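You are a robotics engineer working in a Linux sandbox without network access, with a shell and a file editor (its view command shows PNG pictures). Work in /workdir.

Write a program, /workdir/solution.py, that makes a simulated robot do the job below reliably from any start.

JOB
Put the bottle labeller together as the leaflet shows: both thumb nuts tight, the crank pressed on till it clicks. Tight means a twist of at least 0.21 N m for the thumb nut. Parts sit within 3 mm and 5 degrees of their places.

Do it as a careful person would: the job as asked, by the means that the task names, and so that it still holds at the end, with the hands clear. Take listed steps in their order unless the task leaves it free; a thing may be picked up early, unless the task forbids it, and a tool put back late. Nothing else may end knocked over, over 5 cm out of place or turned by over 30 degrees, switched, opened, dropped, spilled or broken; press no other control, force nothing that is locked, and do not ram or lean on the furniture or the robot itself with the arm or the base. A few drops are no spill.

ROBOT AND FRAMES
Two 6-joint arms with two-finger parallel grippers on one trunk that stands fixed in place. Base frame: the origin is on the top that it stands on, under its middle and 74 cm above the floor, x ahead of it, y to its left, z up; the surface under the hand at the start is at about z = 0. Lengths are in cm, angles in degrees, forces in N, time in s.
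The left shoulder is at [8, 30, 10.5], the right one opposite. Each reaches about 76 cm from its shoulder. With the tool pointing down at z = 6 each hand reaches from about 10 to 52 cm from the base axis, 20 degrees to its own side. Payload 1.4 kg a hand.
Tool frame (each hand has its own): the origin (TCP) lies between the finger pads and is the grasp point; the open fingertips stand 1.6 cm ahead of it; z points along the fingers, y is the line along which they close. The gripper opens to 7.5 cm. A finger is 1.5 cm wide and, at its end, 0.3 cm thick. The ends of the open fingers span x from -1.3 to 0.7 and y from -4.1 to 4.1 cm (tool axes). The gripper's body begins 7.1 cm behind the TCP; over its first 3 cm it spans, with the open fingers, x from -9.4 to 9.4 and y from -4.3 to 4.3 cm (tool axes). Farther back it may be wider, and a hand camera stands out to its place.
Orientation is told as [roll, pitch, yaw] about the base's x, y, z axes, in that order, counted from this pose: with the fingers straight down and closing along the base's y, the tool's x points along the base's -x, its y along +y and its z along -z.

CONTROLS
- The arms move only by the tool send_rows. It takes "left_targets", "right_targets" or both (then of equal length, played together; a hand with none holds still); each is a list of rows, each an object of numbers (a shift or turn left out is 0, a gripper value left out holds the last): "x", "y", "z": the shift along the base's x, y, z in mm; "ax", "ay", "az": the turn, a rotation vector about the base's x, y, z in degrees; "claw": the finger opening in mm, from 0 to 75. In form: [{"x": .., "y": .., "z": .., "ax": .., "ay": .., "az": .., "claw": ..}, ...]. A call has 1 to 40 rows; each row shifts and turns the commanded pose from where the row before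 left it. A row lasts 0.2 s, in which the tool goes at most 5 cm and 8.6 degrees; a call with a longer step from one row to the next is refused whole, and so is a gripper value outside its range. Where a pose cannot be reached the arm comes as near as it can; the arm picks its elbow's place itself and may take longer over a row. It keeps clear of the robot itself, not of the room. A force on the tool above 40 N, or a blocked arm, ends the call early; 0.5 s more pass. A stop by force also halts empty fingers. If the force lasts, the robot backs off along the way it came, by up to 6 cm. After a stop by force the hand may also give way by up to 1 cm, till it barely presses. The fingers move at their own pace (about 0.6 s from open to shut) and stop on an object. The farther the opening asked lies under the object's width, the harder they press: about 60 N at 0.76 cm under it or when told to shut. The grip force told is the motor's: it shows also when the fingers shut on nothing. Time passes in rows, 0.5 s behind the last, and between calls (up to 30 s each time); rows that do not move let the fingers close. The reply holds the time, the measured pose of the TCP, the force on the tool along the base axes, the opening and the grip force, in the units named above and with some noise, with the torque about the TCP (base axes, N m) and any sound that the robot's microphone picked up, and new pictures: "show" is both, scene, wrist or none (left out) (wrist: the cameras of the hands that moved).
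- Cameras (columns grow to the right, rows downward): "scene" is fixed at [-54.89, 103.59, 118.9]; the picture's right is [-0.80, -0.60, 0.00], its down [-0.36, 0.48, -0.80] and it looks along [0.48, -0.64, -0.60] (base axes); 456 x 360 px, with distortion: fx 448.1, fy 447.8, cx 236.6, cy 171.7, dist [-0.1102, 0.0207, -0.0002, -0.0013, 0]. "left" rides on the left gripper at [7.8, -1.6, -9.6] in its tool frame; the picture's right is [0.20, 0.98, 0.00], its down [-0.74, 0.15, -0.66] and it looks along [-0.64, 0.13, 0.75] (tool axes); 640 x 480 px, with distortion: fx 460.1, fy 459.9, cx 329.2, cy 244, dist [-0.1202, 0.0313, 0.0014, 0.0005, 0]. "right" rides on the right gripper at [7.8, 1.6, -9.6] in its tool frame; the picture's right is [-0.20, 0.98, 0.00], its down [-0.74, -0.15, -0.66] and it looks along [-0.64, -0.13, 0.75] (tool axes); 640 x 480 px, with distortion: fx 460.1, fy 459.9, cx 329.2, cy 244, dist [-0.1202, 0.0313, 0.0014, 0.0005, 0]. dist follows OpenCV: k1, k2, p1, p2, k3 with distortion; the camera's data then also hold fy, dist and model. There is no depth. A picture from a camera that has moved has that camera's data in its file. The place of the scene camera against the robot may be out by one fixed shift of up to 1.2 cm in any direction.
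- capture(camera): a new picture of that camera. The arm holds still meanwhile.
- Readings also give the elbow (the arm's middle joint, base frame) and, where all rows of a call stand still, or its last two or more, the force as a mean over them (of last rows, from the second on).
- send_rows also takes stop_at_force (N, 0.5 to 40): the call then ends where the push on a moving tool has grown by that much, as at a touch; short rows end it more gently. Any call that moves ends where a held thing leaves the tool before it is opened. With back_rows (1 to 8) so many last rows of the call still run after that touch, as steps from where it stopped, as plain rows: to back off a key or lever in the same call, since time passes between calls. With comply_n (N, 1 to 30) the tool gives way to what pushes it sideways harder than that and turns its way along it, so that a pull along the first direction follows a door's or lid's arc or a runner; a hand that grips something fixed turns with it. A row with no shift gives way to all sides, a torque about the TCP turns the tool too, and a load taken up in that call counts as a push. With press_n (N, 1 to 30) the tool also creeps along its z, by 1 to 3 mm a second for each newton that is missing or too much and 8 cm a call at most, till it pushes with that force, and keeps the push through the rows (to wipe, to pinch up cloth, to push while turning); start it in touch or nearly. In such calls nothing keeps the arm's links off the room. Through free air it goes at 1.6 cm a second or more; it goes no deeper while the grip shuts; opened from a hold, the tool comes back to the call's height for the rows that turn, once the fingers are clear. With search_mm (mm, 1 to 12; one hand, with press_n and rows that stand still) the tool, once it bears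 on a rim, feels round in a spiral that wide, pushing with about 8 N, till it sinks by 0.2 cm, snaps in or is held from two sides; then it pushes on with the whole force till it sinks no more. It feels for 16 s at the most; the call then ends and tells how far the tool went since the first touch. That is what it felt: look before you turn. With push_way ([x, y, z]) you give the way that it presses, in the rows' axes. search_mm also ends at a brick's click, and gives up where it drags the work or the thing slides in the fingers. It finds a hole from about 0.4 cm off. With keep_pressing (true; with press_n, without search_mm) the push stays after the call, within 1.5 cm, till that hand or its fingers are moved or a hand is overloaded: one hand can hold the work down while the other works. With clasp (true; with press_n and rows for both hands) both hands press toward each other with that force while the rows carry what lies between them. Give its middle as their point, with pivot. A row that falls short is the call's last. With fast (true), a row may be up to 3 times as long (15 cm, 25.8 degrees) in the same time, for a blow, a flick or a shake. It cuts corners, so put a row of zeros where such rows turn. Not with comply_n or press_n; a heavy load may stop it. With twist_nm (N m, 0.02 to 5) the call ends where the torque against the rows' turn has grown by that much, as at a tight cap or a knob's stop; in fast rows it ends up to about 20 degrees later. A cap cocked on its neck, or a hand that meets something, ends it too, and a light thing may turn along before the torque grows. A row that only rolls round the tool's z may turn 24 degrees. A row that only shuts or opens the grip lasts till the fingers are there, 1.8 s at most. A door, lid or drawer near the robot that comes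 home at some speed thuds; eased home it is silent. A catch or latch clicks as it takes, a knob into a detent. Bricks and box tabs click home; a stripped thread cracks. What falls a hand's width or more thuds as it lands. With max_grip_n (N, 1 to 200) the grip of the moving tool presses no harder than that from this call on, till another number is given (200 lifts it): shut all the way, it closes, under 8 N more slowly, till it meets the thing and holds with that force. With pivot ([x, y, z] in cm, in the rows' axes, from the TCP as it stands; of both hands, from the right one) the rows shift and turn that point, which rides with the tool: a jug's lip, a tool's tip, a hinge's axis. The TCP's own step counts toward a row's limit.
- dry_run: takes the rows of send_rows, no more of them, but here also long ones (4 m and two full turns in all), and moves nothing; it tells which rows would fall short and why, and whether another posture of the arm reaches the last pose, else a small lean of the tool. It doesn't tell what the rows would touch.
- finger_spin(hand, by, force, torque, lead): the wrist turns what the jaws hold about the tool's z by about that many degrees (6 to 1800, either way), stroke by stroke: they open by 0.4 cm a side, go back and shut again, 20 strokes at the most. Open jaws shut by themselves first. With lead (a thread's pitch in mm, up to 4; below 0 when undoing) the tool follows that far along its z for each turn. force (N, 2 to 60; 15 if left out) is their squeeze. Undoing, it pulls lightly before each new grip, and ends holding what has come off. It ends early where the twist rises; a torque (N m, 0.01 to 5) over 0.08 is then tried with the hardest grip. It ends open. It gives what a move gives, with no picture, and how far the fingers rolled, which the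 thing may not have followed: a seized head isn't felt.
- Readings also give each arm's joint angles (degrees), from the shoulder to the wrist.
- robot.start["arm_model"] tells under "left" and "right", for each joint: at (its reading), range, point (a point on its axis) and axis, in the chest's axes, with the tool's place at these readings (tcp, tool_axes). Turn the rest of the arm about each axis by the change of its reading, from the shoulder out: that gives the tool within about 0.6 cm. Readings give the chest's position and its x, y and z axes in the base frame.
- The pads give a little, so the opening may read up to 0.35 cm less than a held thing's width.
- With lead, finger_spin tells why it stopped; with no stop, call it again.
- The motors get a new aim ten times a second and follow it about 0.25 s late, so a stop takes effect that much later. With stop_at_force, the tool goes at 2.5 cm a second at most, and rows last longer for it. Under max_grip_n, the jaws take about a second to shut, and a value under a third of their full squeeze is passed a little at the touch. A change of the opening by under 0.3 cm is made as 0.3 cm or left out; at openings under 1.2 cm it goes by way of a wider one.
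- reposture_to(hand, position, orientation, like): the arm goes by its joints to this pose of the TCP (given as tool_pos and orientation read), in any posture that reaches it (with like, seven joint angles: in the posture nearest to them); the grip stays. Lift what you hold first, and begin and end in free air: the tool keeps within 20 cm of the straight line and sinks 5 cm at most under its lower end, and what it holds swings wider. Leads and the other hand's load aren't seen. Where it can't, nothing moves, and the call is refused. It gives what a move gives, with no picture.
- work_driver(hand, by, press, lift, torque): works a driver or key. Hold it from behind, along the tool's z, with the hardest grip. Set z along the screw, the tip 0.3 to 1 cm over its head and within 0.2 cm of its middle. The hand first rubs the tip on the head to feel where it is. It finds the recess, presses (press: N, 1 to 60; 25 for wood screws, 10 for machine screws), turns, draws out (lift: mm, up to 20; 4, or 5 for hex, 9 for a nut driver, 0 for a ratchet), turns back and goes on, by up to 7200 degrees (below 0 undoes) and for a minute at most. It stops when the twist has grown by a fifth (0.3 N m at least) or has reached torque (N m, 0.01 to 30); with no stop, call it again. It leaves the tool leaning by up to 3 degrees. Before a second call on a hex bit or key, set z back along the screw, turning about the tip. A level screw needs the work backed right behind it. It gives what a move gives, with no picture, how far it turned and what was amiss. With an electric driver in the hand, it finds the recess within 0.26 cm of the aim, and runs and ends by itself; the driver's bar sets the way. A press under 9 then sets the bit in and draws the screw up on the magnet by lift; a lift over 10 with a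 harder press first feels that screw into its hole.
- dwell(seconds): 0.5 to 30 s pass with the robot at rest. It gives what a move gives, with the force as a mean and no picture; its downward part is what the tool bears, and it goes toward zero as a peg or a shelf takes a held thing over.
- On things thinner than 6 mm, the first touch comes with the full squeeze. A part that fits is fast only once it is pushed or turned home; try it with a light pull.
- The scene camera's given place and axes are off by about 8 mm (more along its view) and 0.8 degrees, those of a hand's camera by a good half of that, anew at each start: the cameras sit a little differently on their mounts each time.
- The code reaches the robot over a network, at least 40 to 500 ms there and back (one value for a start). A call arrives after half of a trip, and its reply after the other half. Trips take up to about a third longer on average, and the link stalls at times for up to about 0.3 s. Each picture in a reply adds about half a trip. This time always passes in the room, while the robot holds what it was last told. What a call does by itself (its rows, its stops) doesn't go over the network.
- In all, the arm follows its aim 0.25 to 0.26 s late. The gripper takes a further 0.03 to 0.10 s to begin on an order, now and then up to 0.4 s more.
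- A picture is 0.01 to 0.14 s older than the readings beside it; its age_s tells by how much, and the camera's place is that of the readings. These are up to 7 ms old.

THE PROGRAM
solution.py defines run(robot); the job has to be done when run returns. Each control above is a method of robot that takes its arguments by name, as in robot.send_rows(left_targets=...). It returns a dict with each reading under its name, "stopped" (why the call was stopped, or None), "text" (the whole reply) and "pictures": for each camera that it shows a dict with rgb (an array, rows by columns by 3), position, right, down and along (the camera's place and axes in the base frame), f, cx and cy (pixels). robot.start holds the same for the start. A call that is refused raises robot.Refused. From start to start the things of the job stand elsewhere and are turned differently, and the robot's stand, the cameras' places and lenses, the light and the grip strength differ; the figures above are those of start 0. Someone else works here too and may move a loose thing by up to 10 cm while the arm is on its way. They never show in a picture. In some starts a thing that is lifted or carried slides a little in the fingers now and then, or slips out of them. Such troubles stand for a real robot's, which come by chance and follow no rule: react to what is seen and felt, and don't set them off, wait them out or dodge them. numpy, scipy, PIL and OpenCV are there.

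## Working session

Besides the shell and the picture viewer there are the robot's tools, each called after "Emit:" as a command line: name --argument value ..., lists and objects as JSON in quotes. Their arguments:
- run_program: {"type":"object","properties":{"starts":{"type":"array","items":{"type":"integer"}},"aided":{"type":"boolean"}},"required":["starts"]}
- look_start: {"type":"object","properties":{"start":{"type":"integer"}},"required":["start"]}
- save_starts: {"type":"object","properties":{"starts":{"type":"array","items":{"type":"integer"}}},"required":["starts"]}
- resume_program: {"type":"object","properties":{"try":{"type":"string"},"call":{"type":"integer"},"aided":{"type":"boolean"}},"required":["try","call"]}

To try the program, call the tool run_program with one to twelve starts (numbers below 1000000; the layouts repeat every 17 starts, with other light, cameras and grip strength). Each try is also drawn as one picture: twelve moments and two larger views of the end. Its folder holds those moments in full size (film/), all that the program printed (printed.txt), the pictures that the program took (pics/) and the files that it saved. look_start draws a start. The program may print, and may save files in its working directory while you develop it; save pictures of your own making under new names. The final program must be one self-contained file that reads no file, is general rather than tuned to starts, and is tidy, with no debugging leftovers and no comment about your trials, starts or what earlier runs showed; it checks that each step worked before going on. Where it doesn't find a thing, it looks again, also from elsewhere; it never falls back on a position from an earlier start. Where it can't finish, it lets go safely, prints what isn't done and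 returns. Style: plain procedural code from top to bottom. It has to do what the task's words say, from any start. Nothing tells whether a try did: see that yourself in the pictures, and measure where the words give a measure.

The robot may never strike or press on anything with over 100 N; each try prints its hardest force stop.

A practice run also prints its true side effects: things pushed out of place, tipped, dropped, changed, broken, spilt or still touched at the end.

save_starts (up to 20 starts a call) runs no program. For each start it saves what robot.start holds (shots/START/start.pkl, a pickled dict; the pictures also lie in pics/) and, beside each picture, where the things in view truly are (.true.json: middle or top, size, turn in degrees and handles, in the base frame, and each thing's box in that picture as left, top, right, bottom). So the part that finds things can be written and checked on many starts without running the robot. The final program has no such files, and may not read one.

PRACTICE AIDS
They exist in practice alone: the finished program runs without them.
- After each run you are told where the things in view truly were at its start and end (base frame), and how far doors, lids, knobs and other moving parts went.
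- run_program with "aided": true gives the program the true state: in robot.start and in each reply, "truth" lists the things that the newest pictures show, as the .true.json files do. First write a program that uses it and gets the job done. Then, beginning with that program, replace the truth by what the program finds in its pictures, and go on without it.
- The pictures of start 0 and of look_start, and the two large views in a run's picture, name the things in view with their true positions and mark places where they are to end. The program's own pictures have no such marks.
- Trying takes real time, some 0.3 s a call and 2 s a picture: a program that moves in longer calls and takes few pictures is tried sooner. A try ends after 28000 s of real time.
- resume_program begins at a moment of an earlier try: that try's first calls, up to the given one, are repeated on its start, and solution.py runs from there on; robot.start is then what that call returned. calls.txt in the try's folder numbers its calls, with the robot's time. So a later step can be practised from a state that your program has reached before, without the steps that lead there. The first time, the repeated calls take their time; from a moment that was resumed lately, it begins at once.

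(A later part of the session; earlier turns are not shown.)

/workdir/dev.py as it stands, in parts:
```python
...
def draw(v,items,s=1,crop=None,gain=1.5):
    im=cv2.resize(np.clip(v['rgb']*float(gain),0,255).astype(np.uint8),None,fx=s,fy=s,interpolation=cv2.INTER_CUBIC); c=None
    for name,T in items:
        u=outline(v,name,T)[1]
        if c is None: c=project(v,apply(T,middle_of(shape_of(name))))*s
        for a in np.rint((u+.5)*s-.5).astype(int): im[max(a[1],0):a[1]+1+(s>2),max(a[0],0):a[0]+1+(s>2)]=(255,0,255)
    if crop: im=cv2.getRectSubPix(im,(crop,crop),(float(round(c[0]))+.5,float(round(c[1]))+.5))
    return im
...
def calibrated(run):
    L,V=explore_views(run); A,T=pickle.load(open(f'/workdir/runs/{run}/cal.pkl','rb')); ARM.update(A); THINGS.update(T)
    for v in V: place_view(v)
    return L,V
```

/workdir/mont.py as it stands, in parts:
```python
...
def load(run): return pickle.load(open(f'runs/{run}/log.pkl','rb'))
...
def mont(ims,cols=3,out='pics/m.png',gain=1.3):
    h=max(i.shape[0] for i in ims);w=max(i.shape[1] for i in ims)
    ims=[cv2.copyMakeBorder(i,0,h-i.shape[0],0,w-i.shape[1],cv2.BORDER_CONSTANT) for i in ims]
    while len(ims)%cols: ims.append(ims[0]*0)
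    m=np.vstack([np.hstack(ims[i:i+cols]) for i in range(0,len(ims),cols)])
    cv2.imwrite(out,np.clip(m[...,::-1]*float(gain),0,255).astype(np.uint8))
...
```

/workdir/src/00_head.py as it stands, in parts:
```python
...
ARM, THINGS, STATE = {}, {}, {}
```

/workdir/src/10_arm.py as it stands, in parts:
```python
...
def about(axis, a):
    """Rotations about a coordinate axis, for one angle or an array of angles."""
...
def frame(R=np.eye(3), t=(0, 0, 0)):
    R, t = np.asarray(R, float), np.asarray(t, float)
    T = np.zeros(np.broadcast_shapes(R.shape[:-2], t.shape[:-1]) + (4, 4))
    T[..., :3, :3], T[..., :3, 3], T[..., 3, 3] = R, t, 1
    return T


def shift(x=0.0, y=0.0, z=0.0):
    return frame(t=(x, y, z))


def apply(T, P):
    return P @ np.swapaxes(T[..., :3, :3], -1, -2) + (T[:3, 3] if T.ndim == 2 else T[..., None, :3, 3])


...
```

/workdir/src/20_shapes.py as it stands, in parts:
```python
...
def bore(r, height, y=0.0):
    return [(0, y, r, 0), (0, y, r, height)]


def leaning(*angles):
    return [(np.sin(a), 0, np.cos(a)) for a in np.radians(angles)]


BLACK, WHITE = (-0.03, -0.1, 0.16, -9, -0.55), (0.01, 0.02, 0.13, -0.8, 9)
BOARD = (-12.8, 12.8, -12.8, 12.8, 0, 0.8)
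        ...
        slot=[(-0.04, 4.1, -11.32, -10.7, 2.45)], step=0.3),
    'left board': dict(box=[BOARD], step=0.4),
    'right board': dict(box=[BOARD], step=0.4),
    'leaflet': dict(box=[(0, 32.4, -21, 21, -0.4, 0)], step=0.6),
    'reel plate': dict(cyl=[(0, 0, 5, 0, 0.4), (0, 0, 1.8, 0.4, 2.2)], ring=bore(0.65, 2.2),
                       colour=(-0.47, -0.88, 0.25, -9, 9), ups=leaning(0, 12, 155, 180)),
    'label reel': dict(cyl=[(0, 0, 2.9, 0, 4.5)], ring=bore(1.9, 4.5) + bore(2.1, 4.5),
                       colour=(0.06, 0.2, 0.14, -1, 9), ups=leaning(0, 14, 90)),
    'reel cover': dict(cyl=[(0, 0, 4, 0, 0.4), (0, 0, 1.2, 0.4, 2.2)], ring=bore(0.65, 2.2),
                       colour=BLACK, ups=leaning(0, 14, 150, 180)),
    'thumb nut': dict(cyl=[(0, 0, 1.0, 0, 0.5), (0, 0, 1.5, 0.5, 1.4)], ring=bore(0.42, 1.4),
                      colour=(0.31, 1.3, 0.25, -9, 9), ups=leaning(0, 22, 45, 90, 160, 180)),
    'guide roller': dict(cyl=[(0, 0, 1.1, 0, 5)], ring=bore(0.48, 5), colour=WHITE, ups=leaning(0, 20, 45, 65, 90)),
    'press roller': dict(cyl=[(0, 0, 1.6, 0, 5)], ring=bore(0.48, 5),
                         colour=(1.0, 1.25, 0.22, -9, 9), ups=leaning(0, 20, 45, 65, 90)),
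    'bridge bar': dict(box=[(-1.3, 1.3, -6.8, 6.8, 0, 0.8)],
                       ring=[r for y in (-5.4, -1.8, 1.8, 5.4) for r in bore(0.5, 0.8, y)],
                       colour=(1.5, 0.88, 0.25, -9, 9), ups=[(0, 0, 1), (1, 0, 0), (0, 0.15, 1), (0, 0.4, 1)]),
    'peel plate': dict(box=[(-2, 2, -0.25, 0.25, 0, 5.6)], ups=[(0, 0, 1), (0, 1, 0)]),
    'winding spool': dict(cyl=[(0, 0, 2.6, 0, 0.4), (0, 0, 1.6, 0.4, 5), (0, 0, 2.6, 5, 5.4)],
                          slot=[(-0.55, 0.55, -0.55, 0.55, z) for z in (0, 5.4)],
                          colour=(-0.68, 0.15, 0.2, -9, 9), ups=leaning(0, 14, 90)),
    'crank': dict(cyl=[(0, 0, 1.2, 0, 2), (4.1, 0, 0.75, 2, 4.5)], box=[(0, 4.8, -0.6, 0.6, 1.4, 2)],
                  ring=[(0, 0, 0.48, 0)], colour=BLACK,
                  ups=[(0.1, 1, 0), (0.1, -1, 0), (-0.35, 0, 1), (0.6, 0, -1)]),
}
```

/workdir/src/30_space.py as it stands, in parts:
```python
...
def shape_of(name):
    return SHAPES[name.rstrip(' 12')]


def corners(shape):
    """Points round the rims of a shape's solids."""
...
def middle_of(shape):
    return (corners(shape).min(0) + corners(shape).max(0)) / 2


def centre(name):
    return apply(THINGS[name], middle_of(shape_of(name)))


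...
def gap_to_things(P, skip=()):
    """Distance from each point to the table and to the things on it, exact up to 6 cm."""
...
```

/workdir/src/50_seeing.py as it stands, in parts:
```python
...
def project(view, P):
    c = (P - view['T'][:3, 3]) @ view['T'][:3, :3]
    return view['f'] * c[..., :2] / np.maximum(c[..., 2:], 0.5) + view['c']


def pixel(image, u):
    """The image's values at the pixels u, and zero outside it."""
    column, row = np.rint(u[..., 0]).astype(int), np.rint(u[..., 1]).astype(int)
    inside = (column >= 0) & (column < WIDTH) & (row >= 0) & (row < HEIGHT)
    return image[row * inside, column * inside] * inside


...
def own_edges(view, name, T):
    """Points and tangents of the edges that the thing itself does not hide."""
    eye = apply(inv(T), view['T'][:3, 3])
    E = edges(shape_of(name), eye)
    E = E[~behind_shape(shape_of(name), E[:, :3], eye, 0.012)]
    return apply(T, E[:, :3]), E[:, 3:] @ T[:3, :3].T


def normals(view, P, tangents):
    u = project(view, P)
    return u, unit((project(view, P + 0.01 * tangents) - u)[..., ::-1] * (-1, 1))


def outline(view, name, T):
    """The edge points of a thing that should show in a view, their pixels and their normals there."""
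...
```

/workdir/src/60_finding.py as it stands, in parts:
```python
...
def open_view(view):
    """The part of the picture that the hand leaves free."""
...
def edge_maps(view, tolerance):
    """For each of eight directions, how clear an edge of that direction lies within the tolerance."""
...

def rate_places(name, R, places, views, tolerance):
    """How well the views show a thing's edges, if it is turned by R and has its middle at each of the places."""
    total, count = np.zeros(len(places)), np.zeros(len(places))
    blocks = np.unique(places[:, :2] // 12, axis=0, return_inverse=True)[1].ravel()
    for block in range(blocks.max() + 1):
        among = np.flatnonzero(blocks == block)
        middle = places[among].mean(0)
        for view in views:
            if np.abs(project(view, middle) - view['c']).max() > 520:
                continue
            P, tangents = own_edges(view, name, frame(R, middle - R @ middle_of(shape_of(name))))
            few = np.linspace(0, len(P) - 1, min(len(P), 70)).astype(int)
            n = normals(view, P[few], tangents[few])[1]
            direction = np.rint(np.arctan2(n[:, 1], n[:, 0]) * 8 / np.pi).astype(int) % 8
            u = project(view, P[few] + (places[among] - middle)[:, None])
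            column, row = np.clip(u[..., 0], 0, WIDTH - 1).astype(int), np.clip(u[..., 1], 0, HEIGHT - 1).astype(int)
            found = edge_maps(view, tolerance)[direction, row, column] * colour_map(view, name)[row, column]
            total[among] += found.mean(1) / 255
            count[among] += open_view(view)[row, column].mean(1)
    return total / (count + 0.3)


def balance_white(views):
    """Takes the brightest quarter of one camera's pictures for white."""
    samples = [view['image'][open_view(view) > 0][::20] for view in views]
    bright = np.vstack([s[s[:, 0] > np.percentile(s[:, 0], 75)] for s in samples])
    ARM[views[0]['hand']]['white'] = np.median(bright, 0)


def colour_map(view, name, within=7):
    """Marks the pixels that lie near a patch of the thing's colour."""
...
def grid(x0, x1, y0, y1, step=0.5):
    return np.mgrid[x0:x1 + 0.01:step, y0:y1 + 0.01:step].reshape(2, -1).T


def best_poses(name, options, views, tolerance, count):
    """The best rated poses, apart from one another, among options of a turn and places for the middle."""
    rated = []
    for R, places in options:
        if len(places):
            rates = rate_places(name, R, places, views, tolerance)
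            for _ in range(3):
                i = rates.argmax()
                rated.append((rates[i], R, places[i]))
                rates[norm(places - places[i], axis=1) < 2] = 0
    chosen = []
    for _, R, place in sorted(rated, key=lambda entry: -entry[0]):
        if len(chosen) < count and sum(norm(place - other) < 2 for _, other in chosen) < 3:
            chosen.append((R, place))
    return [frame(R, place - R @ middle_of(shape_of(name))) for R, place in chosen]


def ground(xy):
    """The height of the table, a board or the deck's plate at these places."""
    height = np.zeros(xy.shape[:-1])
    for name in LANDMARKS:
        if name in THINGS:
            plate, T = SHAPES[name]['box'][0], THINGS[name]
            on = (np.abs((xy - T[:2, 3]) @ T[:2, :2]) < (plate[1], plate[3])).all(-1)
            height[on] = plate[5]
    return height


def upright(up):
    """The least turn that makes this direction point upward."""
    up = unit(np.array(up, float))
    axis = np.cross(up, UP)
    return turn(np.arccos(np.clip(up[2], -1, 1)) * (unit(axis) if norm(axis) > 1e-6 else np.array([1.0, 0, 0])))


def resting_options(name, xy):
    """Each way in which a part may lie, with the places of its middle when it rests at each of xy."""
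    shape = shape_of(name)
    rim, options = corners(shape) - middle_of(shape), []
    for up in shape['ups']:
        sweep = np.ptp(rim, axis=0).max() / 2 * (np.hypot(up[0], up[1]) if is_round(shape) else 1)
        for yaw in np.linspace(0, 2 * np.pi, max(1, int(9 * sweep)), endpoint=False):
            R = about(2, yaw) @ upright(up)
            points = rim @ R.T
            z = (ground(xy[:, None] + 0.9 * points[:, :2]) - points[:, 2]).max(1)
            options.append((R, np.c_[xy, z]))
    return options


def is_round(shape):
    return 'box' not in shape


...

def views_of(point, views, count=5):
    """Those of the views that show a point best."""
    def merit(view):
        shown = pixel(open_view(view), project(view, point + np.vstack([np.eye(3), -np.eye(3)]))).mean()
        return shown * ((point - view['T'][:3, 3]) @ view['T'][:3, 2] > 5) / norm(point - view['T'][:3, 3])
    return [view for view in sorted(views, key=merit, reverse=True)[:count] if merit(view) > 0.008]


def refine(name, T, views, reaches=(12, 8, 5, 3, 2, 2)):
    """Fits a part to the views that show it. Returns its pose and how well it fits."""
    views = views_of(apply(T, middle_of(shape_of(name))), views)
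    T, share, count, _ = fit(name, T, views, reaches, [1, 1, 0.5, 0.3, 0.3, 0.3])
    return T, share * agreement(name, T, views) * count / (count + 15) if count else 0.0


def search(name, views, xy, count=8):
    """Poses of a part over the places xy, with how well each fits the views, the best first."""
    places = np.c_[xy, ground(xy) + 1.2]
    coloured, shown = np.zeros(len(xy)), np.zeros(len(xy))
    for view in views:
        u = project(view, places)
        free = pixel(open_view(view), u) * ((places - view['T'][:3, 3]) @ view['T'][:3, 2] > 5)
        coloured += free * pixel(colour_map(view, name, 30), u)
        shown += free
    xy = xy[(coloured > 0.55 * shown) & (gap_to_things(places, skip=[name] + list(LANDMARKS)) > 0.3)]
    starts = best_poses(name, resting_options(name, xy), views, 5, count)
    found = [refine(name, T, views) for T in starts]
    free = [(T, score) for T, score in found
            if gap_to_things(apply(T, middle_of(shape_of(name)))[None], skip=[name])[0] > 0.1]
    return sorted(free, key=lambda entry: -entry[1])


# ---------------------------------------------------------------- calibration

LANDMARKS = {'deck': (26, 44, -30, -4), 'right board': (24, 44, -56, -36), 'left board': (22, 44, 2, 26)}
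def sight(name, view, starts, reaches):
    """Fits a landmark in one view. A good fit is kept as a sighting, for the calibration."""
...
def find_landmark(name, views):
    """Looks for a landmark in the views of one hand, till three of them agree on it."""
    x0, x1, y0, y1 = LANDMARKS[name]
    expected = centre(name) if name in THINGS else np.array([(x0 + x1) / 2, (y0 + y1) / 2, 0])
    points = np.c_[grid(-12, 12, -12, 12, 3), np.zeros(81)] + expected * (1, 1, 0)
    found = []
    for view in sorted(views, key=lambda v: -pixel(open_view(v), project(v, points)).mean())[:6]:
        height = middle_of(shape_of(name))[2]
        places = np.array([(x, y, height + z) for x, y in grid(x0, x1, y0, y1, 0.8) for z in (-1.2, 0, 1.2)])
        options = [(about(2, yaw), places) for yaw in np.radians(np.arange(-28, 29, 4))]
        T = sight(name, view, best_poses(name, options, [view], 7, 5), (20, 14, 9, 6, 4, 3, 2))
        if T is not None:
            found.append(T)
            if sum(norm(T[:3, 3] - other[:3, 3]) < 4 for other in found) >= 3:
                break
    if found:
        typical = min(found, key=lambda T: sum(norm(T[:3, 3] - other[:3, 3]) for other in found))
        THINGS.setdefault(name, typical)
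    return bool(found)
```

View /workdir/start0/pics/000_scene.png

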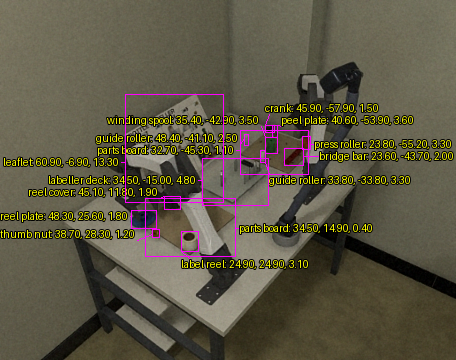

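```bash
cd /workdir && cat mont.py && ls runs && cat > t15.py <<'E'
from dev import *
L,V=calibrated('008_start16'); 
THINGS.update(pickle.load(open('runs/008_start16/things.pkl','rb')))
S=[v for v in V if v['tag']=='survey']
print(len(S))
mont([cv2.resize(np.clip(v['rgb']*1.5,0,255).astype(np.uint8),None,fx=.7,fy=.7,interpolation=cv2.INTER_AREA) for v in S[0:16:2]+S[16::4]],4,gain=1)
for t in L[0]['truth']: print(t)
E
python t15.py
```

```text
import sys,pickle,cv2,numpy as np
def load(run): return pickle.load(open(f'runs/{run}/log.pkl','rb'))
def pic(r,c=None):
    ps=r['pictures']; c=c or [k for k in ps if k!='scene'][0]
    return ps[c]
def mont(ims,cols=3,out='pics/m.png',gain=1.3):
    h=max(i.shape[0] for i in ims);w=max(i.shape[1] for i in ims)
    ims=[cv2.copyMakeBorder(i,0,h-i.shape[0],0,w-i.shape[1],cv2.BORDER_CONSTANT) for i in ims]
    while len(ims)%cols: ims.append(ims[0]*0)
    m=np.vstack([np.hstack(ims[i:i+cols]) for i in range(0,len(ims),cols)])
    cv2.imwrite(out,np.clip(m[...,::-1]*float(gain),0,255).astype(np.uint8))
if __name__=='__main__':
    L=load(sys.argv[1]); ims=[]
    for i in sys.argv[2:]:
        im=pic(L[int(i)])['rgb'].copy(); cv2.putText(im,i,(5,20),0,0.7,(255,255,0),2); ims.append(im)
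    mont(ims)
002_start1
003_start0
004_start0
005_start0
005_start15
005_start5
005_start9
006_start3
007_start14
007_start8
007_start9
008_start14
008_start16
008_start9
right mount 0.87 [-0.44  0.05  0.61 -0.   -0.    0.  ]
left mount 0.85 [-0.42  0.31  0.38 -0.    0.    0.  ]
30
{'name': 'reel plate', 'centre': [41.5, 24.0, 1.9], 'size': [10.0, 10.0, 2.2], 'yaw': -114.0, 'tilt': 0, 'foot_top_z': [0.8, 3.0]}
{'name': 'label reel', 'centre': [26.3, 27.4, 3.1], 'size': [5.8, 5.8, 4.5], 'yaw': 63.0, 'tilt': 0, 'foot_top_z': [0.8, 5.3]}
{'name': 'guide roller', 'centre': [36.6, -36.3, 3.3], 'size': [2.2, 2.2, 5.0], 'yaw': -115.0, 'tilt': 0, 'foot_top_z': [0.8, 5.8]}
{'name': 'guide roller', 'centre': [29.5, -44.2, 3.3], 'size': [2.2, 2.2, 5.0], 'yaw': -59.0, 'tilt': 0, 'foot_top_z': [0.8, 5.8]}
{'name': 'press roller', 'centre': [36.2, -53.5, 3.3], 'size': [3.2, 3.2, 5.0], 'yaw': 118.0, 'tilt': 0, 'foot_top_z': [0.8, 5.8]}
{'name': 'bridge bar', 'centre': [25.3, -43.1, 2.0], 'size': [13.6, 2.6, 0.8], 'yaw': -90.0, 'tilt': 0, 'foot_top_z': [1.6, 2.4]}
{'name': 'peel plate', 'centre': [41.8, -54.1, 3.6], 'size': [4.0, 0.5, 5.6], 'yaw': -90.0, 'tilt': 0, 'foot_top_z': [0.8, 6.4]}
{'name': 'winding spool', 'centre': [25.2, -56.1, 3.5], 'size': [5.2, 5.2, 5.4], 'yaw': -131.0, 'tilt': 0, 'foot_top_z': [0.8, 6.2]}
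{'name': 'thumb nut', 'centre': [27.0, 2.4, 1.2], 'size': [3.0, 3.0, 1.4], 'yaw': 170.0, 'tilt': 49, 'foot_top_z': [-0.6, 3.0]}
{'name': 'thumb nut', 'centre': [21.4, 3.6, 1.1], 'size': [3.0, 3.0, 1.4], 'yaw': -159.0, 'tilt': 42, 'foot_top_z': [-0.7, 2.8]}
{'name': 'crank', 'centre': [38.4, -41.7, 1.8], 'size': [2.4, 6.0, 4.5], 'yaw': -171.0, 'tilt': 90, 'foot_top_z': [0.3, 3.3]}
{'name': 'parts board', 'centre': [35.5, 15.4, 0.4], 'size': [25.6, 25.6, 0.8], 'yaw': -93.0, 'tilt': 0, 'foot_top_z': [0.0, 0.8]}
{'name': 'parts board', 'centre': [34.3, -45.1, 1.1], 'size': [25.6, 25.6, 2.2], 'yaw': -90.0, 'tilt': 0, 'foot_top_z': [0.0, 2.2]}
{'name': 'labeller deck', 'centre': [34.5, -15.0, 4.8], 'size': [25.2, 16.0, 9.5], 'yaw': -90.0, 'tilt': 0, 'foot_top_z': [0.0, 9.5]}
{'name': 'leaflet', 'centre': [60.7, -9.6, 13.3], 'size': [42.0, 19.3, 26.5], 'yaw': -92.0, 'tilt': 0, 'foot_top_z': [0.0, 26.5]}
```

View /workdir/pics/m.png

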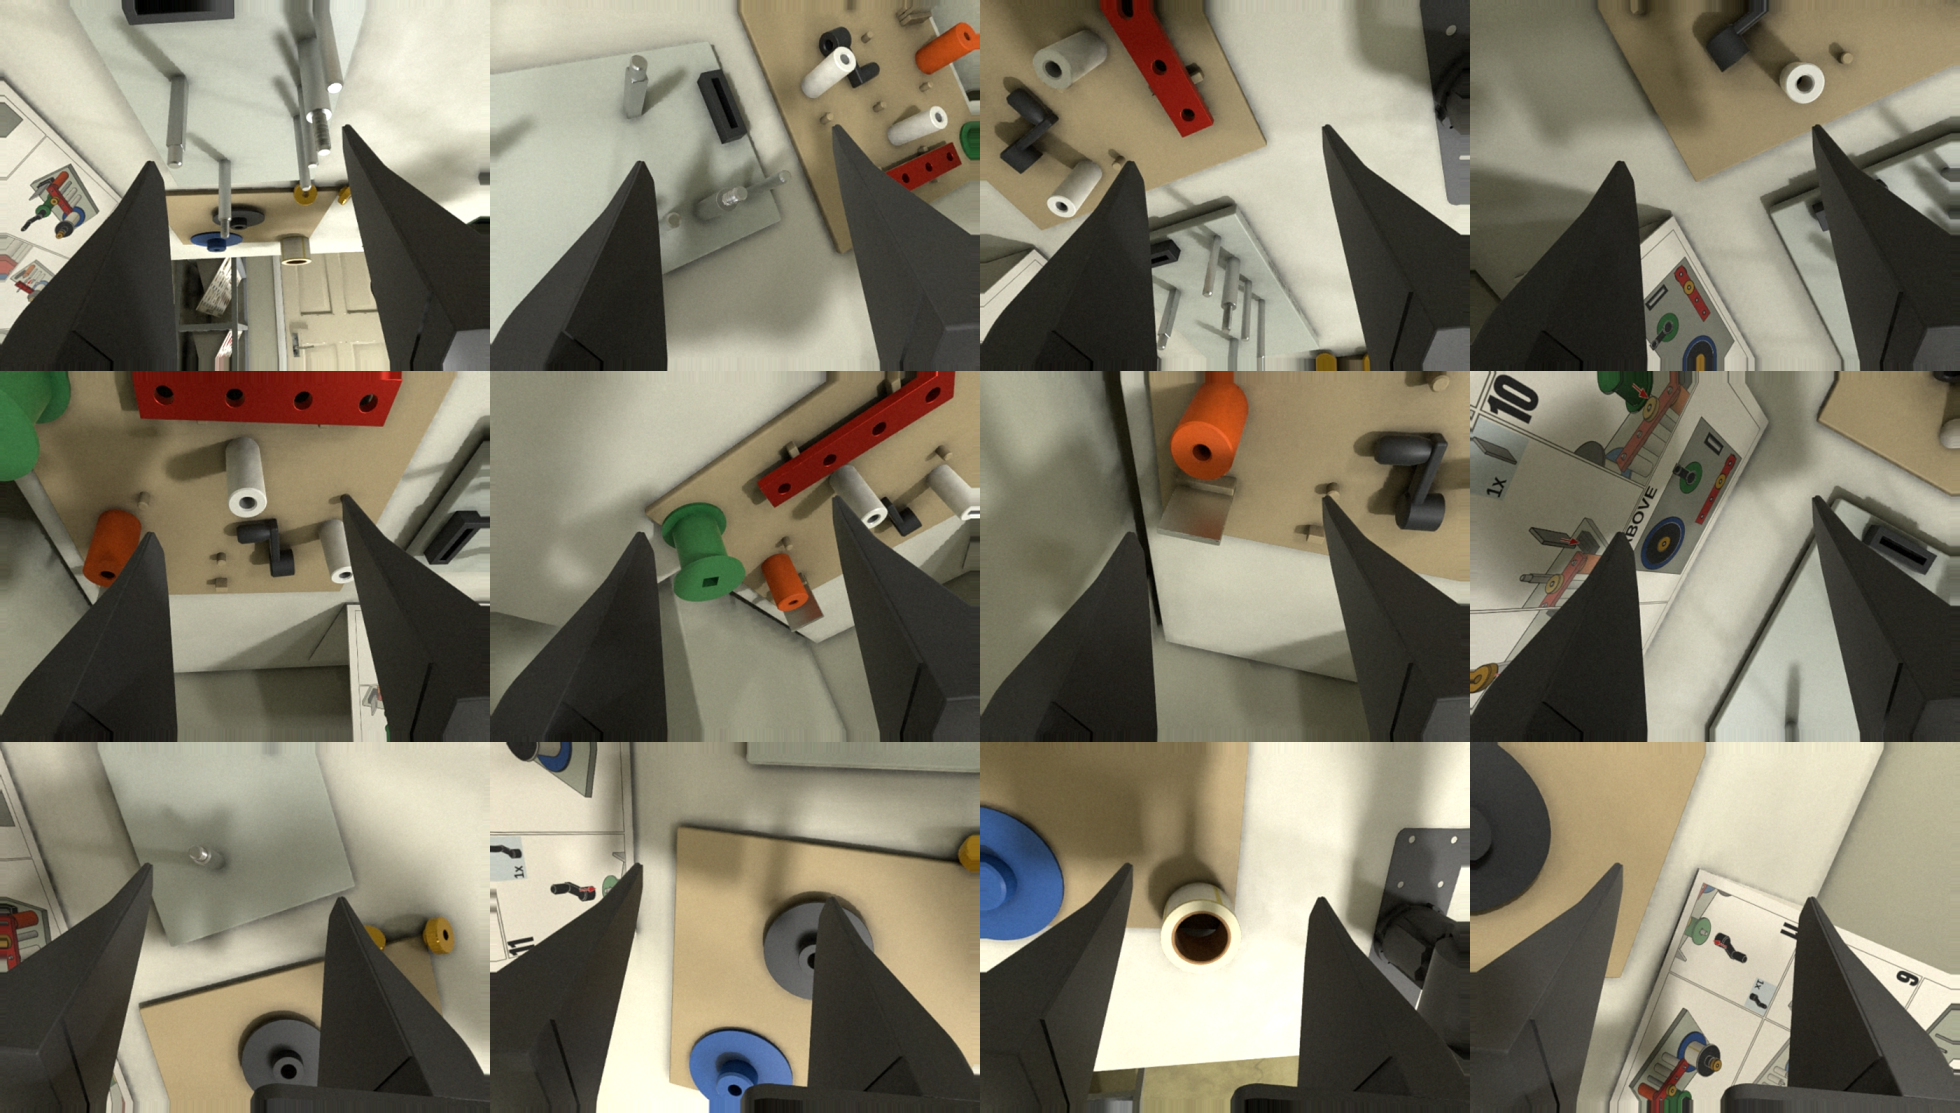

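```bash
cd /workdir && python - <<'E'
import re
s=open('src/20_shapes.py').read()
a=s.index("    'left board'")
s=s[:a]+'''    'left board': dict(box=[BOARD], step=0.4),
    'right board': dict(box=[BOARD], step=0.4),
    'holders': dict(
        box=[(-10.9, -7.1, y - 0.4, y + 0.4, 0.8, 1.6) for y in (-1.6, 5.4)]
        + [(x - 0.3, x + 0.3, y - 0.4, y + 0.4, 1.6, 2.2) for x in (-10.6, -7.4) for y in (-1.6, 5.4)]
        + [(x - 0.3, x + 0.3, -11, -7, 0.8, 1.8) for x in (6.9, 8.1)] + [(9.5, 10.5, -0.8, 0.2, 0.8, 2.0)],
        cyl=[(x, y, 0.33, 0.8, 2.2) for x, y in ((-1, -5.8), (-1.5, 2.3), (-1, 9.2), (5.8, -0.4))]),
    'leaflet': dict(box=[(0, 32.4, -21, 21, -0.4, 0)], step=0.6),
    'reel plate': dict(cyl=[(0, 0, 5, 0, 0.4), (0, 0, 1.85, 0.4, 2.2)], ring=bore(0.63, 2.2),
                       colour=(-0.47, -0.88, 0.25, -9, 9), ups=leaning(0, 12, 155, 180)),
    'label reel': dict(cyl=[(0, 0, 2.9, 0, 4.5)], ring=bore(1.9, 4.5) + bore(2.13, 4.5),
                       colour=(0.06, 0.2, 0.14, -1, 9), ups=leaning(0, 14, 90)),
    'reel cover': dict(cyl=[(0, 0, 1.85, 0, 0.6), (0, 0, 4, 0.6, 0.9), (0, 0, 1.29, 0.9, 2.2)], ring=bore(0.63, 2.2),
                       colour=BLACK, ups=leaning(0, 14, 155, 180)),
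    'thumb nut': dict(cyl=[(0, 0, 0.8, 0, 0.58), (0, 0, 1.48, 0.58, 1.4)], ring=bore(0.41, 1.4),
                      colour=(0.31, 1.3, 0.25, -9, 9), ups=leaning(0, 22, 45, 90, 160, 180)),
    'guide roller': dict(cyl=[(0, 0, 1.1, 0.04, 4.96)], ring=bore(0.48, 5), colour=WHITE,
                         ups=leaning(0, 90, 65, 45, 20)),
    'press roller': dict(cyl=[(0, 0, 1.6, 0.04, 4.96)], ring=bore(0.48, 5),
                         colour=(1.0, 1.25, 0.22, -9, 9), ups=leaning(0, 90, 65, 45, 20)),
    'bridge bar': dict(box=[(-1.3, 1.3, -6.8, 6.8, 0, 0.8)],
                       ring=[r for y in (-5.4, -1.8, 1.8, 5.4) for r in bore(0.46, 0.8, y)],
                       colour=(1.5, 0.88, 0.25, -9, 9), ups=[(0, 0, 1), (0, 0.15, 1), (0, 0.4, 1), (1, 0, 0)]),
    'peel plate': dict(box=[(-2, 2, -0.25, 0.25, 0, 5.6)], ups=[(0, 0, 1), (0, 1, 0)]),
    'winding spool': dict(cyl=[(0, 0, 2.6, 0, 0.3), (0, 0, 1.75, 0.3, 5.1), (0, 0, 2.6, 5.1, 5.4)],
                          slot=[(-0.54, 0.54, -0.54, 0.54, z) for z in (0, 5.4)],
                          colour=(-0.68, 0.15, 0.2, -9, 9), ups=leaning(0, 14, 90)),
    'crank': dict(cyl=[(0, 0, 1.2, 0, 1.9), (4, 0, 0.76, 1.8, 4.45)], box=[(0, 4.76, -0.64, 0.64, 1.2, 1.8)],
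                  ring=[(0, 0, 0.48, 0)], colour=BLACK,
                  ups=[(0.1, 1, 0), (0.1, -1, 0), (-0.35, 0, 1), (0.6, 0, -1)]),
}
HELD_ON_BOARD = {'bridge bar': shift(-9, 2, 1.6), 'peel plate': frame(about(2, np.pi / 2), (7.5, -9, 0.8))}
'''
open('src/20_shapes.py','w').write(s)
E
cat > t16.py <<'E'
from dev import *
ims=[]
for run in ('008_start14','008_start16','008_start9'):
    L,V=calibrated(run); B=THINGS['right board']; print(B[:2,3])
    TH=pickle.load(open(f'runs/{run}/things.pkl','rb'))
    for n in HELD_ON_BOARD: print(n,(inv(B)@TH[n])[:3,3])
    R=[v for v in V if v['hand']=='right']
    for p in [(-9,5.4,1.5),(-9,-1.6,1.5),(7.5,-9,1.5),(8,0,1.5),(-1,-5.8,1.5),(-1,9.2,1.5)]:
        P=apply(B,np.array(p)); v=views_of(P,R)[0]
        im=draw(v,[('holders',B)],2); c=project(v,P)*2
        ims.append(cv2.getRectSubPix(im,(320,320),(float(c[0]),float(c[1]))))
mont(ims,6,gain=1)
E
python t16.py
```

```text
right mount 0.92 [-0.09  0.32  0.13  0.    0.    0.  ]
left mount 0.64 [-0.1   0.17  0.04 -0.    0.   -0.  ]
[ 34.49 -44.86]
bridge bar [-9.02  2.21  1.44]
peel plate [ 7.57 -8.95  0.84]
right mount 0.87 [-0.44  0.05  0.61 -0.   -0.    0.  ]
left mount 0.85 [-0.42  0.31  0.38 -0.    0.    0.  ]
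[ 33.82 -45.39]
bridge bar [-8.77  1.97  1.3 ]
peel plate [ 7.92 -9.06  0.75]
right mount 0.96 [ 0.57 -0.05 -0.14  0.01  0.    0.  ]
left mount 0.95 [-0.15 -0.31  0.53  0.    0.   -0.  ]
[ 34.84 -44.49]
bridge bar [-9.01  2.14  1.29]
peel plate [ 7.64 -9.    0.82]
```

View /workdir/pics/m.png

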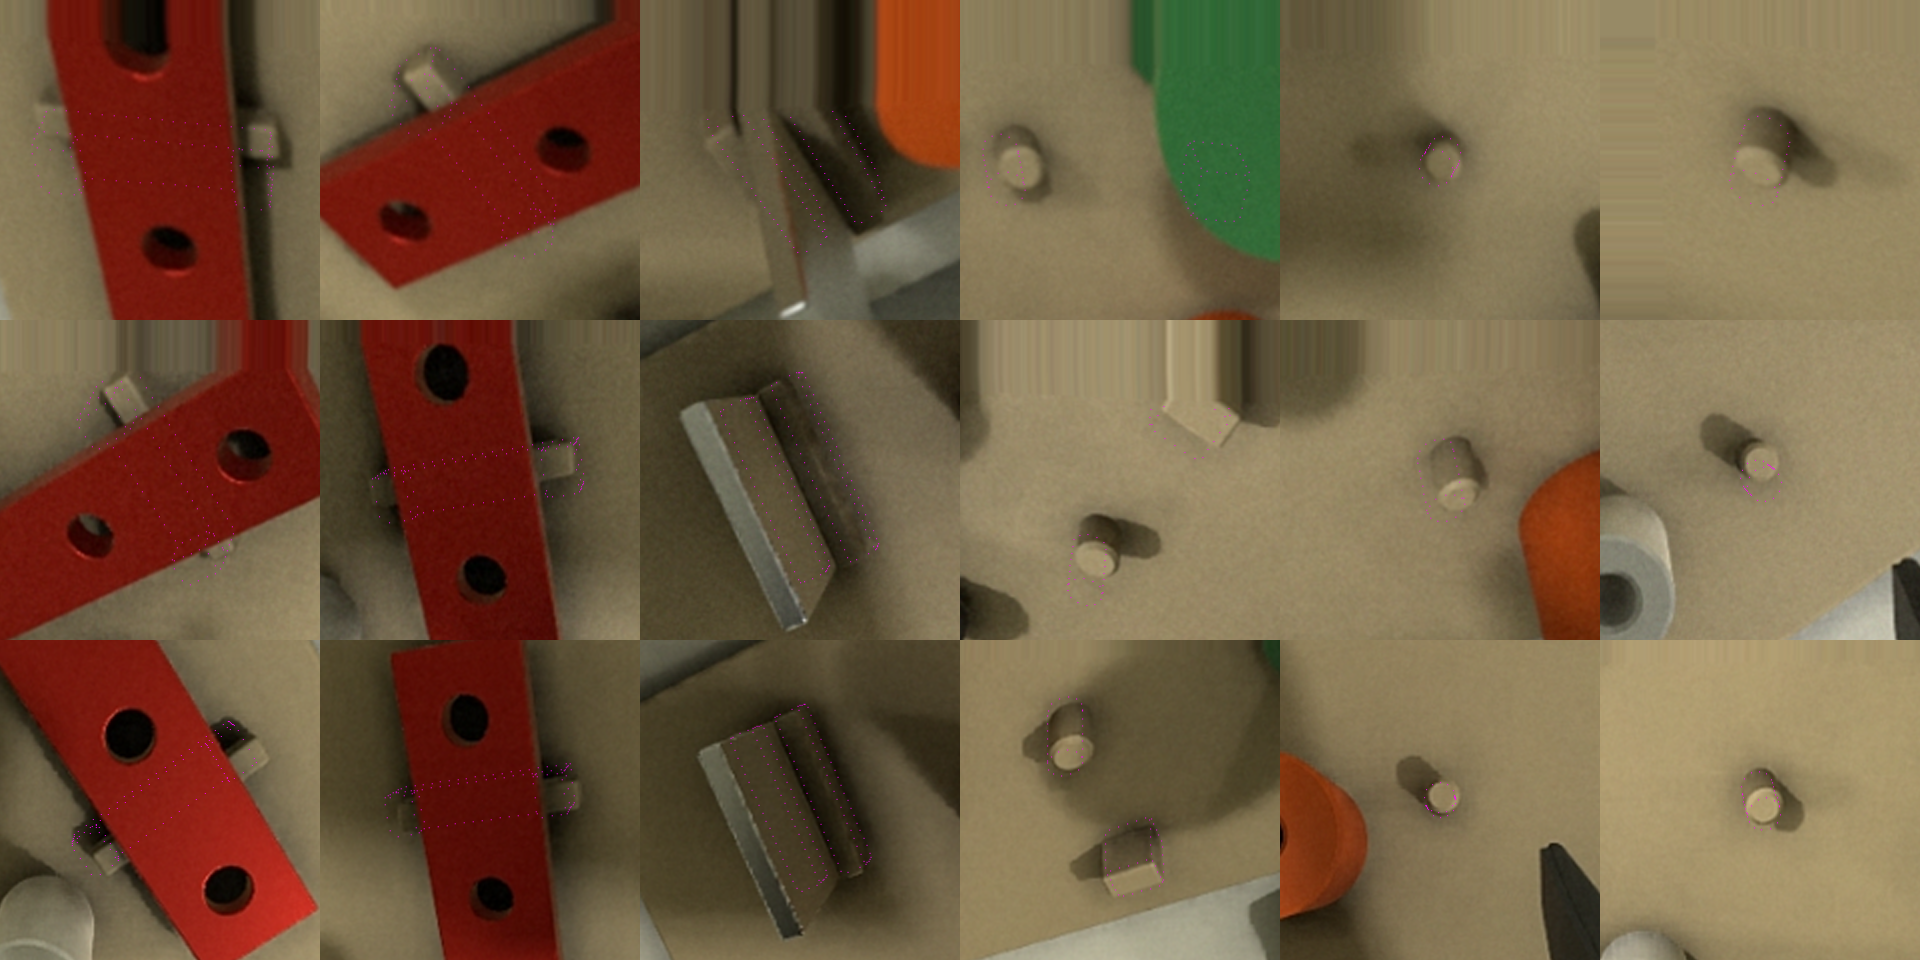

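```bash
cd /workdir && python - <<'E'
s=open('src/60_finding.py').read()
a=s.index("def rate_places"); b=s.index("def balance_white")
s=s[:a]+'''def rate_places(name, R, places, views, tolerance):
    """How well the views show a thing's edges, if it is turned by R and has its middle at each of the places."""
    total, count, middle = np.zeros(len(places)), np.zeros(len(places)), places.mean(0)
    for view in views:
        P, tangents = own_edges(view, name, frame(R, middle - R @ middle_of(shape_of(name))))
        few = np.linspace(0, len(P) - 1, min(len(P), 9 * tolerance + 10)).astype(int)
        n = normals(view, P[few], tangents[few])[1]
        direction = np.rint(np.arctan2(n[:, 1], n[:, 0]) * 8 / np.pi).astype(int) % 8
        u = project(view, P[few] + (places - middle)[:, None])
        at = np.clip(u[..., 1], 0, HEIGHT - 1).astype(int) * WIDTH + np.clip(u[..., 0], 0, WIDTH - 1).astype(int)
        found = edge_maps(view, tolerance).take(at + direction * WIDTH * HEIGHT) * colour_map(view, name).take(at)
        total += found.mean(1) / 255
        count += open_view(view).take(at).mean(1)
    return total / (count + 0.3)


'''+s[b:]
a=s.index("def best_poses"); b=s.index("def ground")
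s=s[:a]+'''def best_poses(name, options, tolerance, count):
    """The best rated poses, apart from one another, among options of a turn, places for the middle and views."""
    rated = []
    for R, places, views in options:
        rates = rate_places(name, R, places, views, tolerance)
        for _ in range(2):
            i = rates.argmax()
            rated.append((rates[i], R, places[i]))
            rates[norm(places - places[i], axis=1) < 2] = 0
    chosen = []
    for _, R, place in sorted(rated, key=lambda entry: -entry[0]):
        if len(chosen) < count and sum(norm(place - other) < 2 for _, other in chosen) < 3:
            chosen.append((R, place))
    return [frame(R, place - R @ middle_of(shape_of(name))) for R, place in chosen]


'''+s[b:]
a=s.index("def resting_options"); b=s.index("def is_round")
s=s[:a]+'''def resting_options(name, ups, xy, views):
    """Each way in which a part may lie, with the places of its middle when it rests at each of xy."""
    shape, options = shape_of(name), []
    rim, blocks = corners(shape) - middle_of(shape), np.unique(xy // 10, axis=0, return_inverse=True)[1].ravel()
    blocks = [(blocks == i, views_of(np.r_[xy[blocks == i].mean(0), 2], views, 5, 3)) for i in set(blocks)]
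    for up in ups:
        sweep = np.ptp(rim, axis=0).max() / 2 * (np.hypot(up[0], up[1]) if is_round(shape) else 1)
        for yaw in np.linspace(0, 2 * np.pi, max(1, int(9 * sweep)), endpoint=False):
            R = about(2, yaw) @ upright(up)
            points = rim @ R.T
            points = points[np.argsort(points[:, 2])[:len(points) // 2]]
            places = np.c_[xy, (ground(xy[:, None] + 0.9 * points[:, :2]) - points[:, 2]).max(1)]
            options += [(R, places[among], near) for among, near in blocks]
    return options


'''+s[b:]
a=s.index("def views_of"); b=s.index("def refine")
s=s[:a]+'''def views_of(point, views, count=5, size=1):
    """Those of the views that show the surroundings of a point best."""
    around = point + size * np.vstack([np.eye(3), -np.eye(3)])
    merits = [pixel(open_view(view), project(view, around)).mean() / norm(point - view['T'][:3, 3])
              * ((point - view['T'][:3, 3]) @ view['T'][:3, 2] > 5) for view in views]
    return [views[i] for i in np.argsort(merits)[::-1][:count] if merits[i] > 0.008]


'''+s[b:]
a=s.index("def search"); b=s.index("# ---------------------------------------------------------------- calibration")
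s=s[:a]+'''def likely_places(name, views, xy):
    """Those of the places that are free and that have edges and the part's colour near them in most views."""
    places = np.c_[xy, ground(xy) + 1.2]
    likely, shown = np.zeros(len(xy)), np.zeros(len(xy))
    for view in views:
        if 'busy' not in view:
            view['busy'] = cv2.dilate((edge_maps(view, 5).max(0) > 130).astype(np.uint8), np.ones((45, 45), np.uint8))
        u = project(view, places)
        free = pixel(open_view(view), u) * ((places - view['T'][:3, 3]) @ view['T'][:3, 2] > 5)
        likely += free * pixel(colour_map(view, name, 30) & view['busy'], u)
        shown += free
    return xy[(likely > 0.55 * shown) & (gap_to_things(places, skip=[name, 'holders', *LANDMARKS]) > 0.3)]


def search(name, views, xy):
    """The pose of a part over the places xy that fits the views best, and how well it fits."""
    xy, ups, best = likely_places(name, views, xy), shape_of(name)['ups'], (None, 0.0)
    for stage in range(3):
        if stage == 0:
            starts = [THINGS['right board'] @ HELD_ON_BOARD[name]] if name in HELD_ON_BOARD else []
        else:
            starts = best_poses(name, resting_options(name, ups[:2] if stage == 1 else ups[2:], xy, views), 5, 6)
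        for T, score in [refine(name, T, views) for T in starts]:
            if score > best[1] and gap_to_things(apply(T, middle_of(shape_of(name))), skip=[name, 'holders']) > 0.1:
                best = T, score
        if best[1] > 0.52:
            break
    return best


'''+s[b:]
s=s.replace("""[(about(2, yaw), places) for yaw in np.radians(np.arange(-28, 29, 4))]
        T = sight(name, view, best_poses(name, options, [view], 7, 5)""","""[(about(2, yaw), places, [view]) for yaw in np.radians(np.arange(-28, 29, 4))]
        T = sight(name, view, best_poses(name, options, 7, 5)""")
open('src/60_finding.py','w').write(s)
E
cat > t13.py <<'E'
from dev import *
import time,sys
ORDER=['reel plate','reel cover','label reel','thumb nut 1','thumb nut 2','bridge bar','peel plate','winding spool','press roller','crank','guide roller 1','guide roller 2']
for run in sys.argv[1:]:
    L,V=calibrated(run); truth={tuple(t['centre']):t for v in V for t in v['truth']}; ims=[]
    THINGS['holders']=THINGS['right board']
    lf=[t for t in truth.values() if t['name']=='leaflet'][0]
    TL=frame(about(2,np.radians(lf['yaw']+90)),(lf['centre'][0],lf['centre'][1],0))@shift(-9.65)@frame(about(1,-np.radians(54.5)))
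    for h in ARM: balance_white([v for v in V if v['hand']==h and v['tag']=='survey'])
    S=[v for v in V if v['tag']=='survey']; t0=time.time()
    near=views_of(np.array([52,-8,3.]),S,8,12)
    near=sorted(S,key=lambda v:-len(outline(v,'leaflet',TL)[0]))[:6]
    places=np.c_[grid(55,66,-22,6,.8)]; places=np.c_[places,np.full(len(places),13.1)]
    opts=[(about(2,y)@about(1,-np.radians(54.5)),places,near) for y in np.radians(np.arange(-16,17,2))]
    fs=[fit('leaflet',T,near,(14,9,6,4,3),[1,1,.2,.005,.02,.05],3)[:3] for T in best_poses('leaflet',opts,7,4)]
    print('leaflet',TL[:3,3],[(f[0][:3,3],round(f[1],2),f[2]) for f in fs],time.time()-t0); THINGS['leaflet']=TL
    for i,n in enumerate(ORDER):
        h='left' if i<5 else 'right'; S=[v for v in V if v['hand']==h and v['tag']=='survey']; t0=time.time()
        T,s=search(n,S,grid(14,54,-5,32) if i<5 else grid(14,54,-64,-25))
        if T is None: print(n,'none'); continue
        THINGS[n]=T; c=centre(n); t=min((t for t in truth.values() if t['name']==n.rstrip(' 12')),key=lambda t:norm(c-t['centre']))
        C=[v for v in V if v['of'] and v['of']['name']==t['name'] and norm(np.subtract(v['of']['centre'],t['centre']))<1]
        T2,s2=refine(n,T,C+S); THINGS[n]=T2
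        print(n.ljust(15),f'{time.time()-t0:.1f}s',round(s,2),'err',c-t['centre'],'tilt',np.degrees(np.arccos(T[2,2])).round(),t['tilt'],'close',round(s2,2),centre(n)-c,np.degrees(np.arccos(T2[2,2])).round())
    pickle.dump(THINGS,open(f'runs/{run}/things.pkl','wb'))
E
python t13.py 008_start14 008_start16 008_start9
```

```text
right mount 0.92 [-0.09  0.32  0.13  0.    0.    0.  ]
left mount 0.64 [-0.1   0.17  0.04 -0.    0.   -0.  ]
leaflet [51.65 -7.2   0.  ] [(array([52.25, -8.06,  0.25]), np.float64(0.68), 738), (array([52.38, -7.41,  0.32]), np.float64(0.7), 730), (array([52.51, -7.36,  0.31]), np.float64(0.66), 732), (array([53.37, -6.75, -0.01]), np.float64(0.58), 704)] 0.6818094253540039
reel plate      1.9s 0.75 err [ 0.81 -0.04 -0.16] tilt 1.0 0 close 0.75 [-0.03  0.09  0.06] 0.0
reel cover      2.0s 0.79 err [ 0.56  0.07 -0.  ] tilt 0.0 0 close 0.79 [-0.03  0.01 -0.07] 0.0
label reel      1.9s 0.75 err [ 0.64  0.13 -0.03] tilt 0.0 0 close 0.78 [-0.    0.12  0.08] 1.0
thumb nut 1     1.2s 0.77 err [ 0.77 -0.06 -0.24] tilt 5.0 0 close 0.73 [-0.07  0.11 -0.05] 5.0
thumb nut 2     0.6s 0.68 err [ 0.55  0.19 -0.11] tilt 4.0 0 close 0.73 [-0.04  0.06 -0.01] 6.0
bridge bar      1.2s 0.71 err [-0.08 -0.38 -0.19] tilt 1.0 0 close 0.7 [-0.04  0.08  0.03] 1.0
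peel plate      0.1s 0.6 err [-0.33 -0.67  0.02] tilt 1.0 0 close 0.62 [-0.   -0.03  0.01] 1.0
winding spool   1.6s 0.62 err [-0.1  -0.62 -0.1 ] tilt 1.0 0 close 0.66 [ 0.06 -0.02  0.02] 1.0
press roller    1.4s 0.69 err [-0.14 -0.73 -0.04] tilt 2.0 0 close 0.72 [0.02 0.09 0.04] 2.0
crank           10.6s 0.38 err [-0.06 -0.45  0.19] tilt 89.0 90 close 0.46 [-0.1   0.   -0.21] 87.0
guide roller 1  3.6s 0.69 err [-0.37 -0.54  0.11] tilt 2.0 0 close 0.68 [-0.06  0.1   0.13] 1.0
guide roller 2  2.4s 0.65 err [-0.43 -0.37  0.18] tilt 1.0 0 close 0.64 [ 0.01 -0.04  0.01] 1.0
right mount 0.87 [-0.44  0.05  0.61 -0.   -0.    0.  ]
left mount 0.85 [-0.42  0.31  0.38 -0.    0.    0.  ]
leaflet [51.06 -9.26  0.  ] [(array([ 51.02, -10.56,   0.09]), np.float64(0.73), 731), (array([ 50.98, -10.58,   0.15]), np.float64(0.7), 723), (array([50.9 , -9.5 ,  0.17]), np.float64(0.72), 749), (array([ 51.06, -11.85,   0.01]), np.float64(0.65), 716)] 0.8079290390014648
reel plate      2.1s 0.7 err [-0.59  0.04 -0.1 ] tilt 1.0 0 close 0.65 [ 0.04 -0.04  0.03] 0.0
reel cover      2.3s 0.72 err [-0.64 -0.15 -0.07] tilt 0.0 0 close 0.73 [ 0.    0.09 -0.12] 0.0
label reel      1.8s 0.8 err [-0.85 -0.19  0.01] tilt 0.0 0 close 0.74 [0.1  0.05 0.06] 0.0
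thumb nut 1     1.7s 0.68 err [-0.57 -0.37 -0.17] tilt 46.0 42 close 0.7 [-0.15  0.1  -0.24] 45.0
thumb nut 2     1.4s 0.59 err [-0.55 -0.32 -0.27] tilt 50.0 49 close 0.64 [-0.09  0.1  -0.06] 51.0
bridge bar      1.4s 0.8 err [-0.3  -0.4  -0.31] tilt 1.0 0 close 0.79 [0.06 0.07 0.04] 0.0
peel plate      0.2s 0.61 err [-0.25 -0.31 -0.08] tilt 1.0 0 close 0.67 [0.11 0.03 0.03] 2.0
winding spool   1.0s 0.63 err [-0.2  -0.41 -0.16] tilt 0.0 0 close 0.75 [0.06 0.02 0.06] 1.0
press roller    1.4s 0.79 err [-0.2  -0.33 -0.16] tilt 1.0 0 close 0.8 [ 0.   -0.01  0.02] 1.0
crank           13.3s 0.43 err [-0.24 -0.33  0.25] tilt 89.0 90 close 0.55 [-0.09  0.03 -0.31] 88.0
guide roller 1  3.2s 0.71 err [-0.36 -0.34 -0.25] tilt 1.0 0 close 0.72 [-0.09 -0.01  0.03] 1.0
guide roller 2  2.5s 0.66 err [-0.38 -0.36 -0.18] tilt 1.0 0 close 0.67 [-0.08  0.08  0.07] 1.0
right mount 0.96 [ 0.57 -0.05 -0.14  0.01  0.    0.  ]
left mount 0.95 [-0.15 -0.31  0.53  0.    0.   -0.  ]
leaflet [48.75  0.83  0.  ] [(array([48.85, -0.46,  0.19]), np.float64(0.66), 645), (array([49.57, -0.18,  0.1 ]), np.float64(0.75), 699), (array([48.89, -0.25,  0.25]), np.float64(0.52), 710), (array([49.63,  2.27, -0.29]), np.float64(0.69), 631)] 0.7633845806121826
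reel plate      2.1s 0.72 err [-0.01  0.05 -0.03] tilt 7.0 8 close 0.7 [0.02 0.06 0.  ] 7.0
reel cover      2.3s 0.75 err [ 0.05  0.02 -0.13] tilt 1.0 0 close 0.75 [-0.01  0.01 -0.02] 0.0
label reel      2.1s 0.75 err [-0.11 -0.18 -0.02] tilt 0.0 0 close 0.78 [-0.01  0.06  0.01] 1.0
thumb nut 1     1.2s 0.74 err [-0.07 -0.11 -0.07] tilt 1.0 0 close 0.68 [-0.06  0.07 -0.06] 1.0
thumb nut 2     0.7s 0.7 err [ 0.02 -0.07 -0.16] tilt 2.0 0 close 0.66 [-0.06  0.04  0.01] 1.0
bridge bar      1.6s 0.85 err [ 0.36 -0.42 -0.27] tilt 0.0 0 close 0.82 [-0.01  0.02  0.01] 1.0
peel plate      0.2s 0.61 err [ 0.45 -0.43  0.  ] tilt 1.0 0 close 0.72 [-0.01  0.02  0.01] 2.0
winding spool   1.5s 0.73 err [ 0.25 -0.37 -0.17] tilt 0.0 0 close 0.78 [0.05 0.05 0.06] 0.0
press roller    1.5s 0.85 err [ 0.45 -0.42 -0.16] tilt 1.0 0 close 0.79 [-0.04  0.01  0.08] 1.0
crank           6.2s 0.67 err [ 0.32 -0.29 -0.31] tilt 89.0 90 close 0.67 [0.   0.04 0.11] 88.0
guide roller 1  3.4s 0.76 err [ 0.35 -0.33 -0.32] tilt 1.0 0 close 0.76 [-0.1  -0.02  0.11] 1.0
guide roller 2  2.7s 0.69 err [ 0.38 -0.49 -0.2 ] tilt 91.0 90 close 0.71 [-0.06  0.16  0.29] 91.0
```

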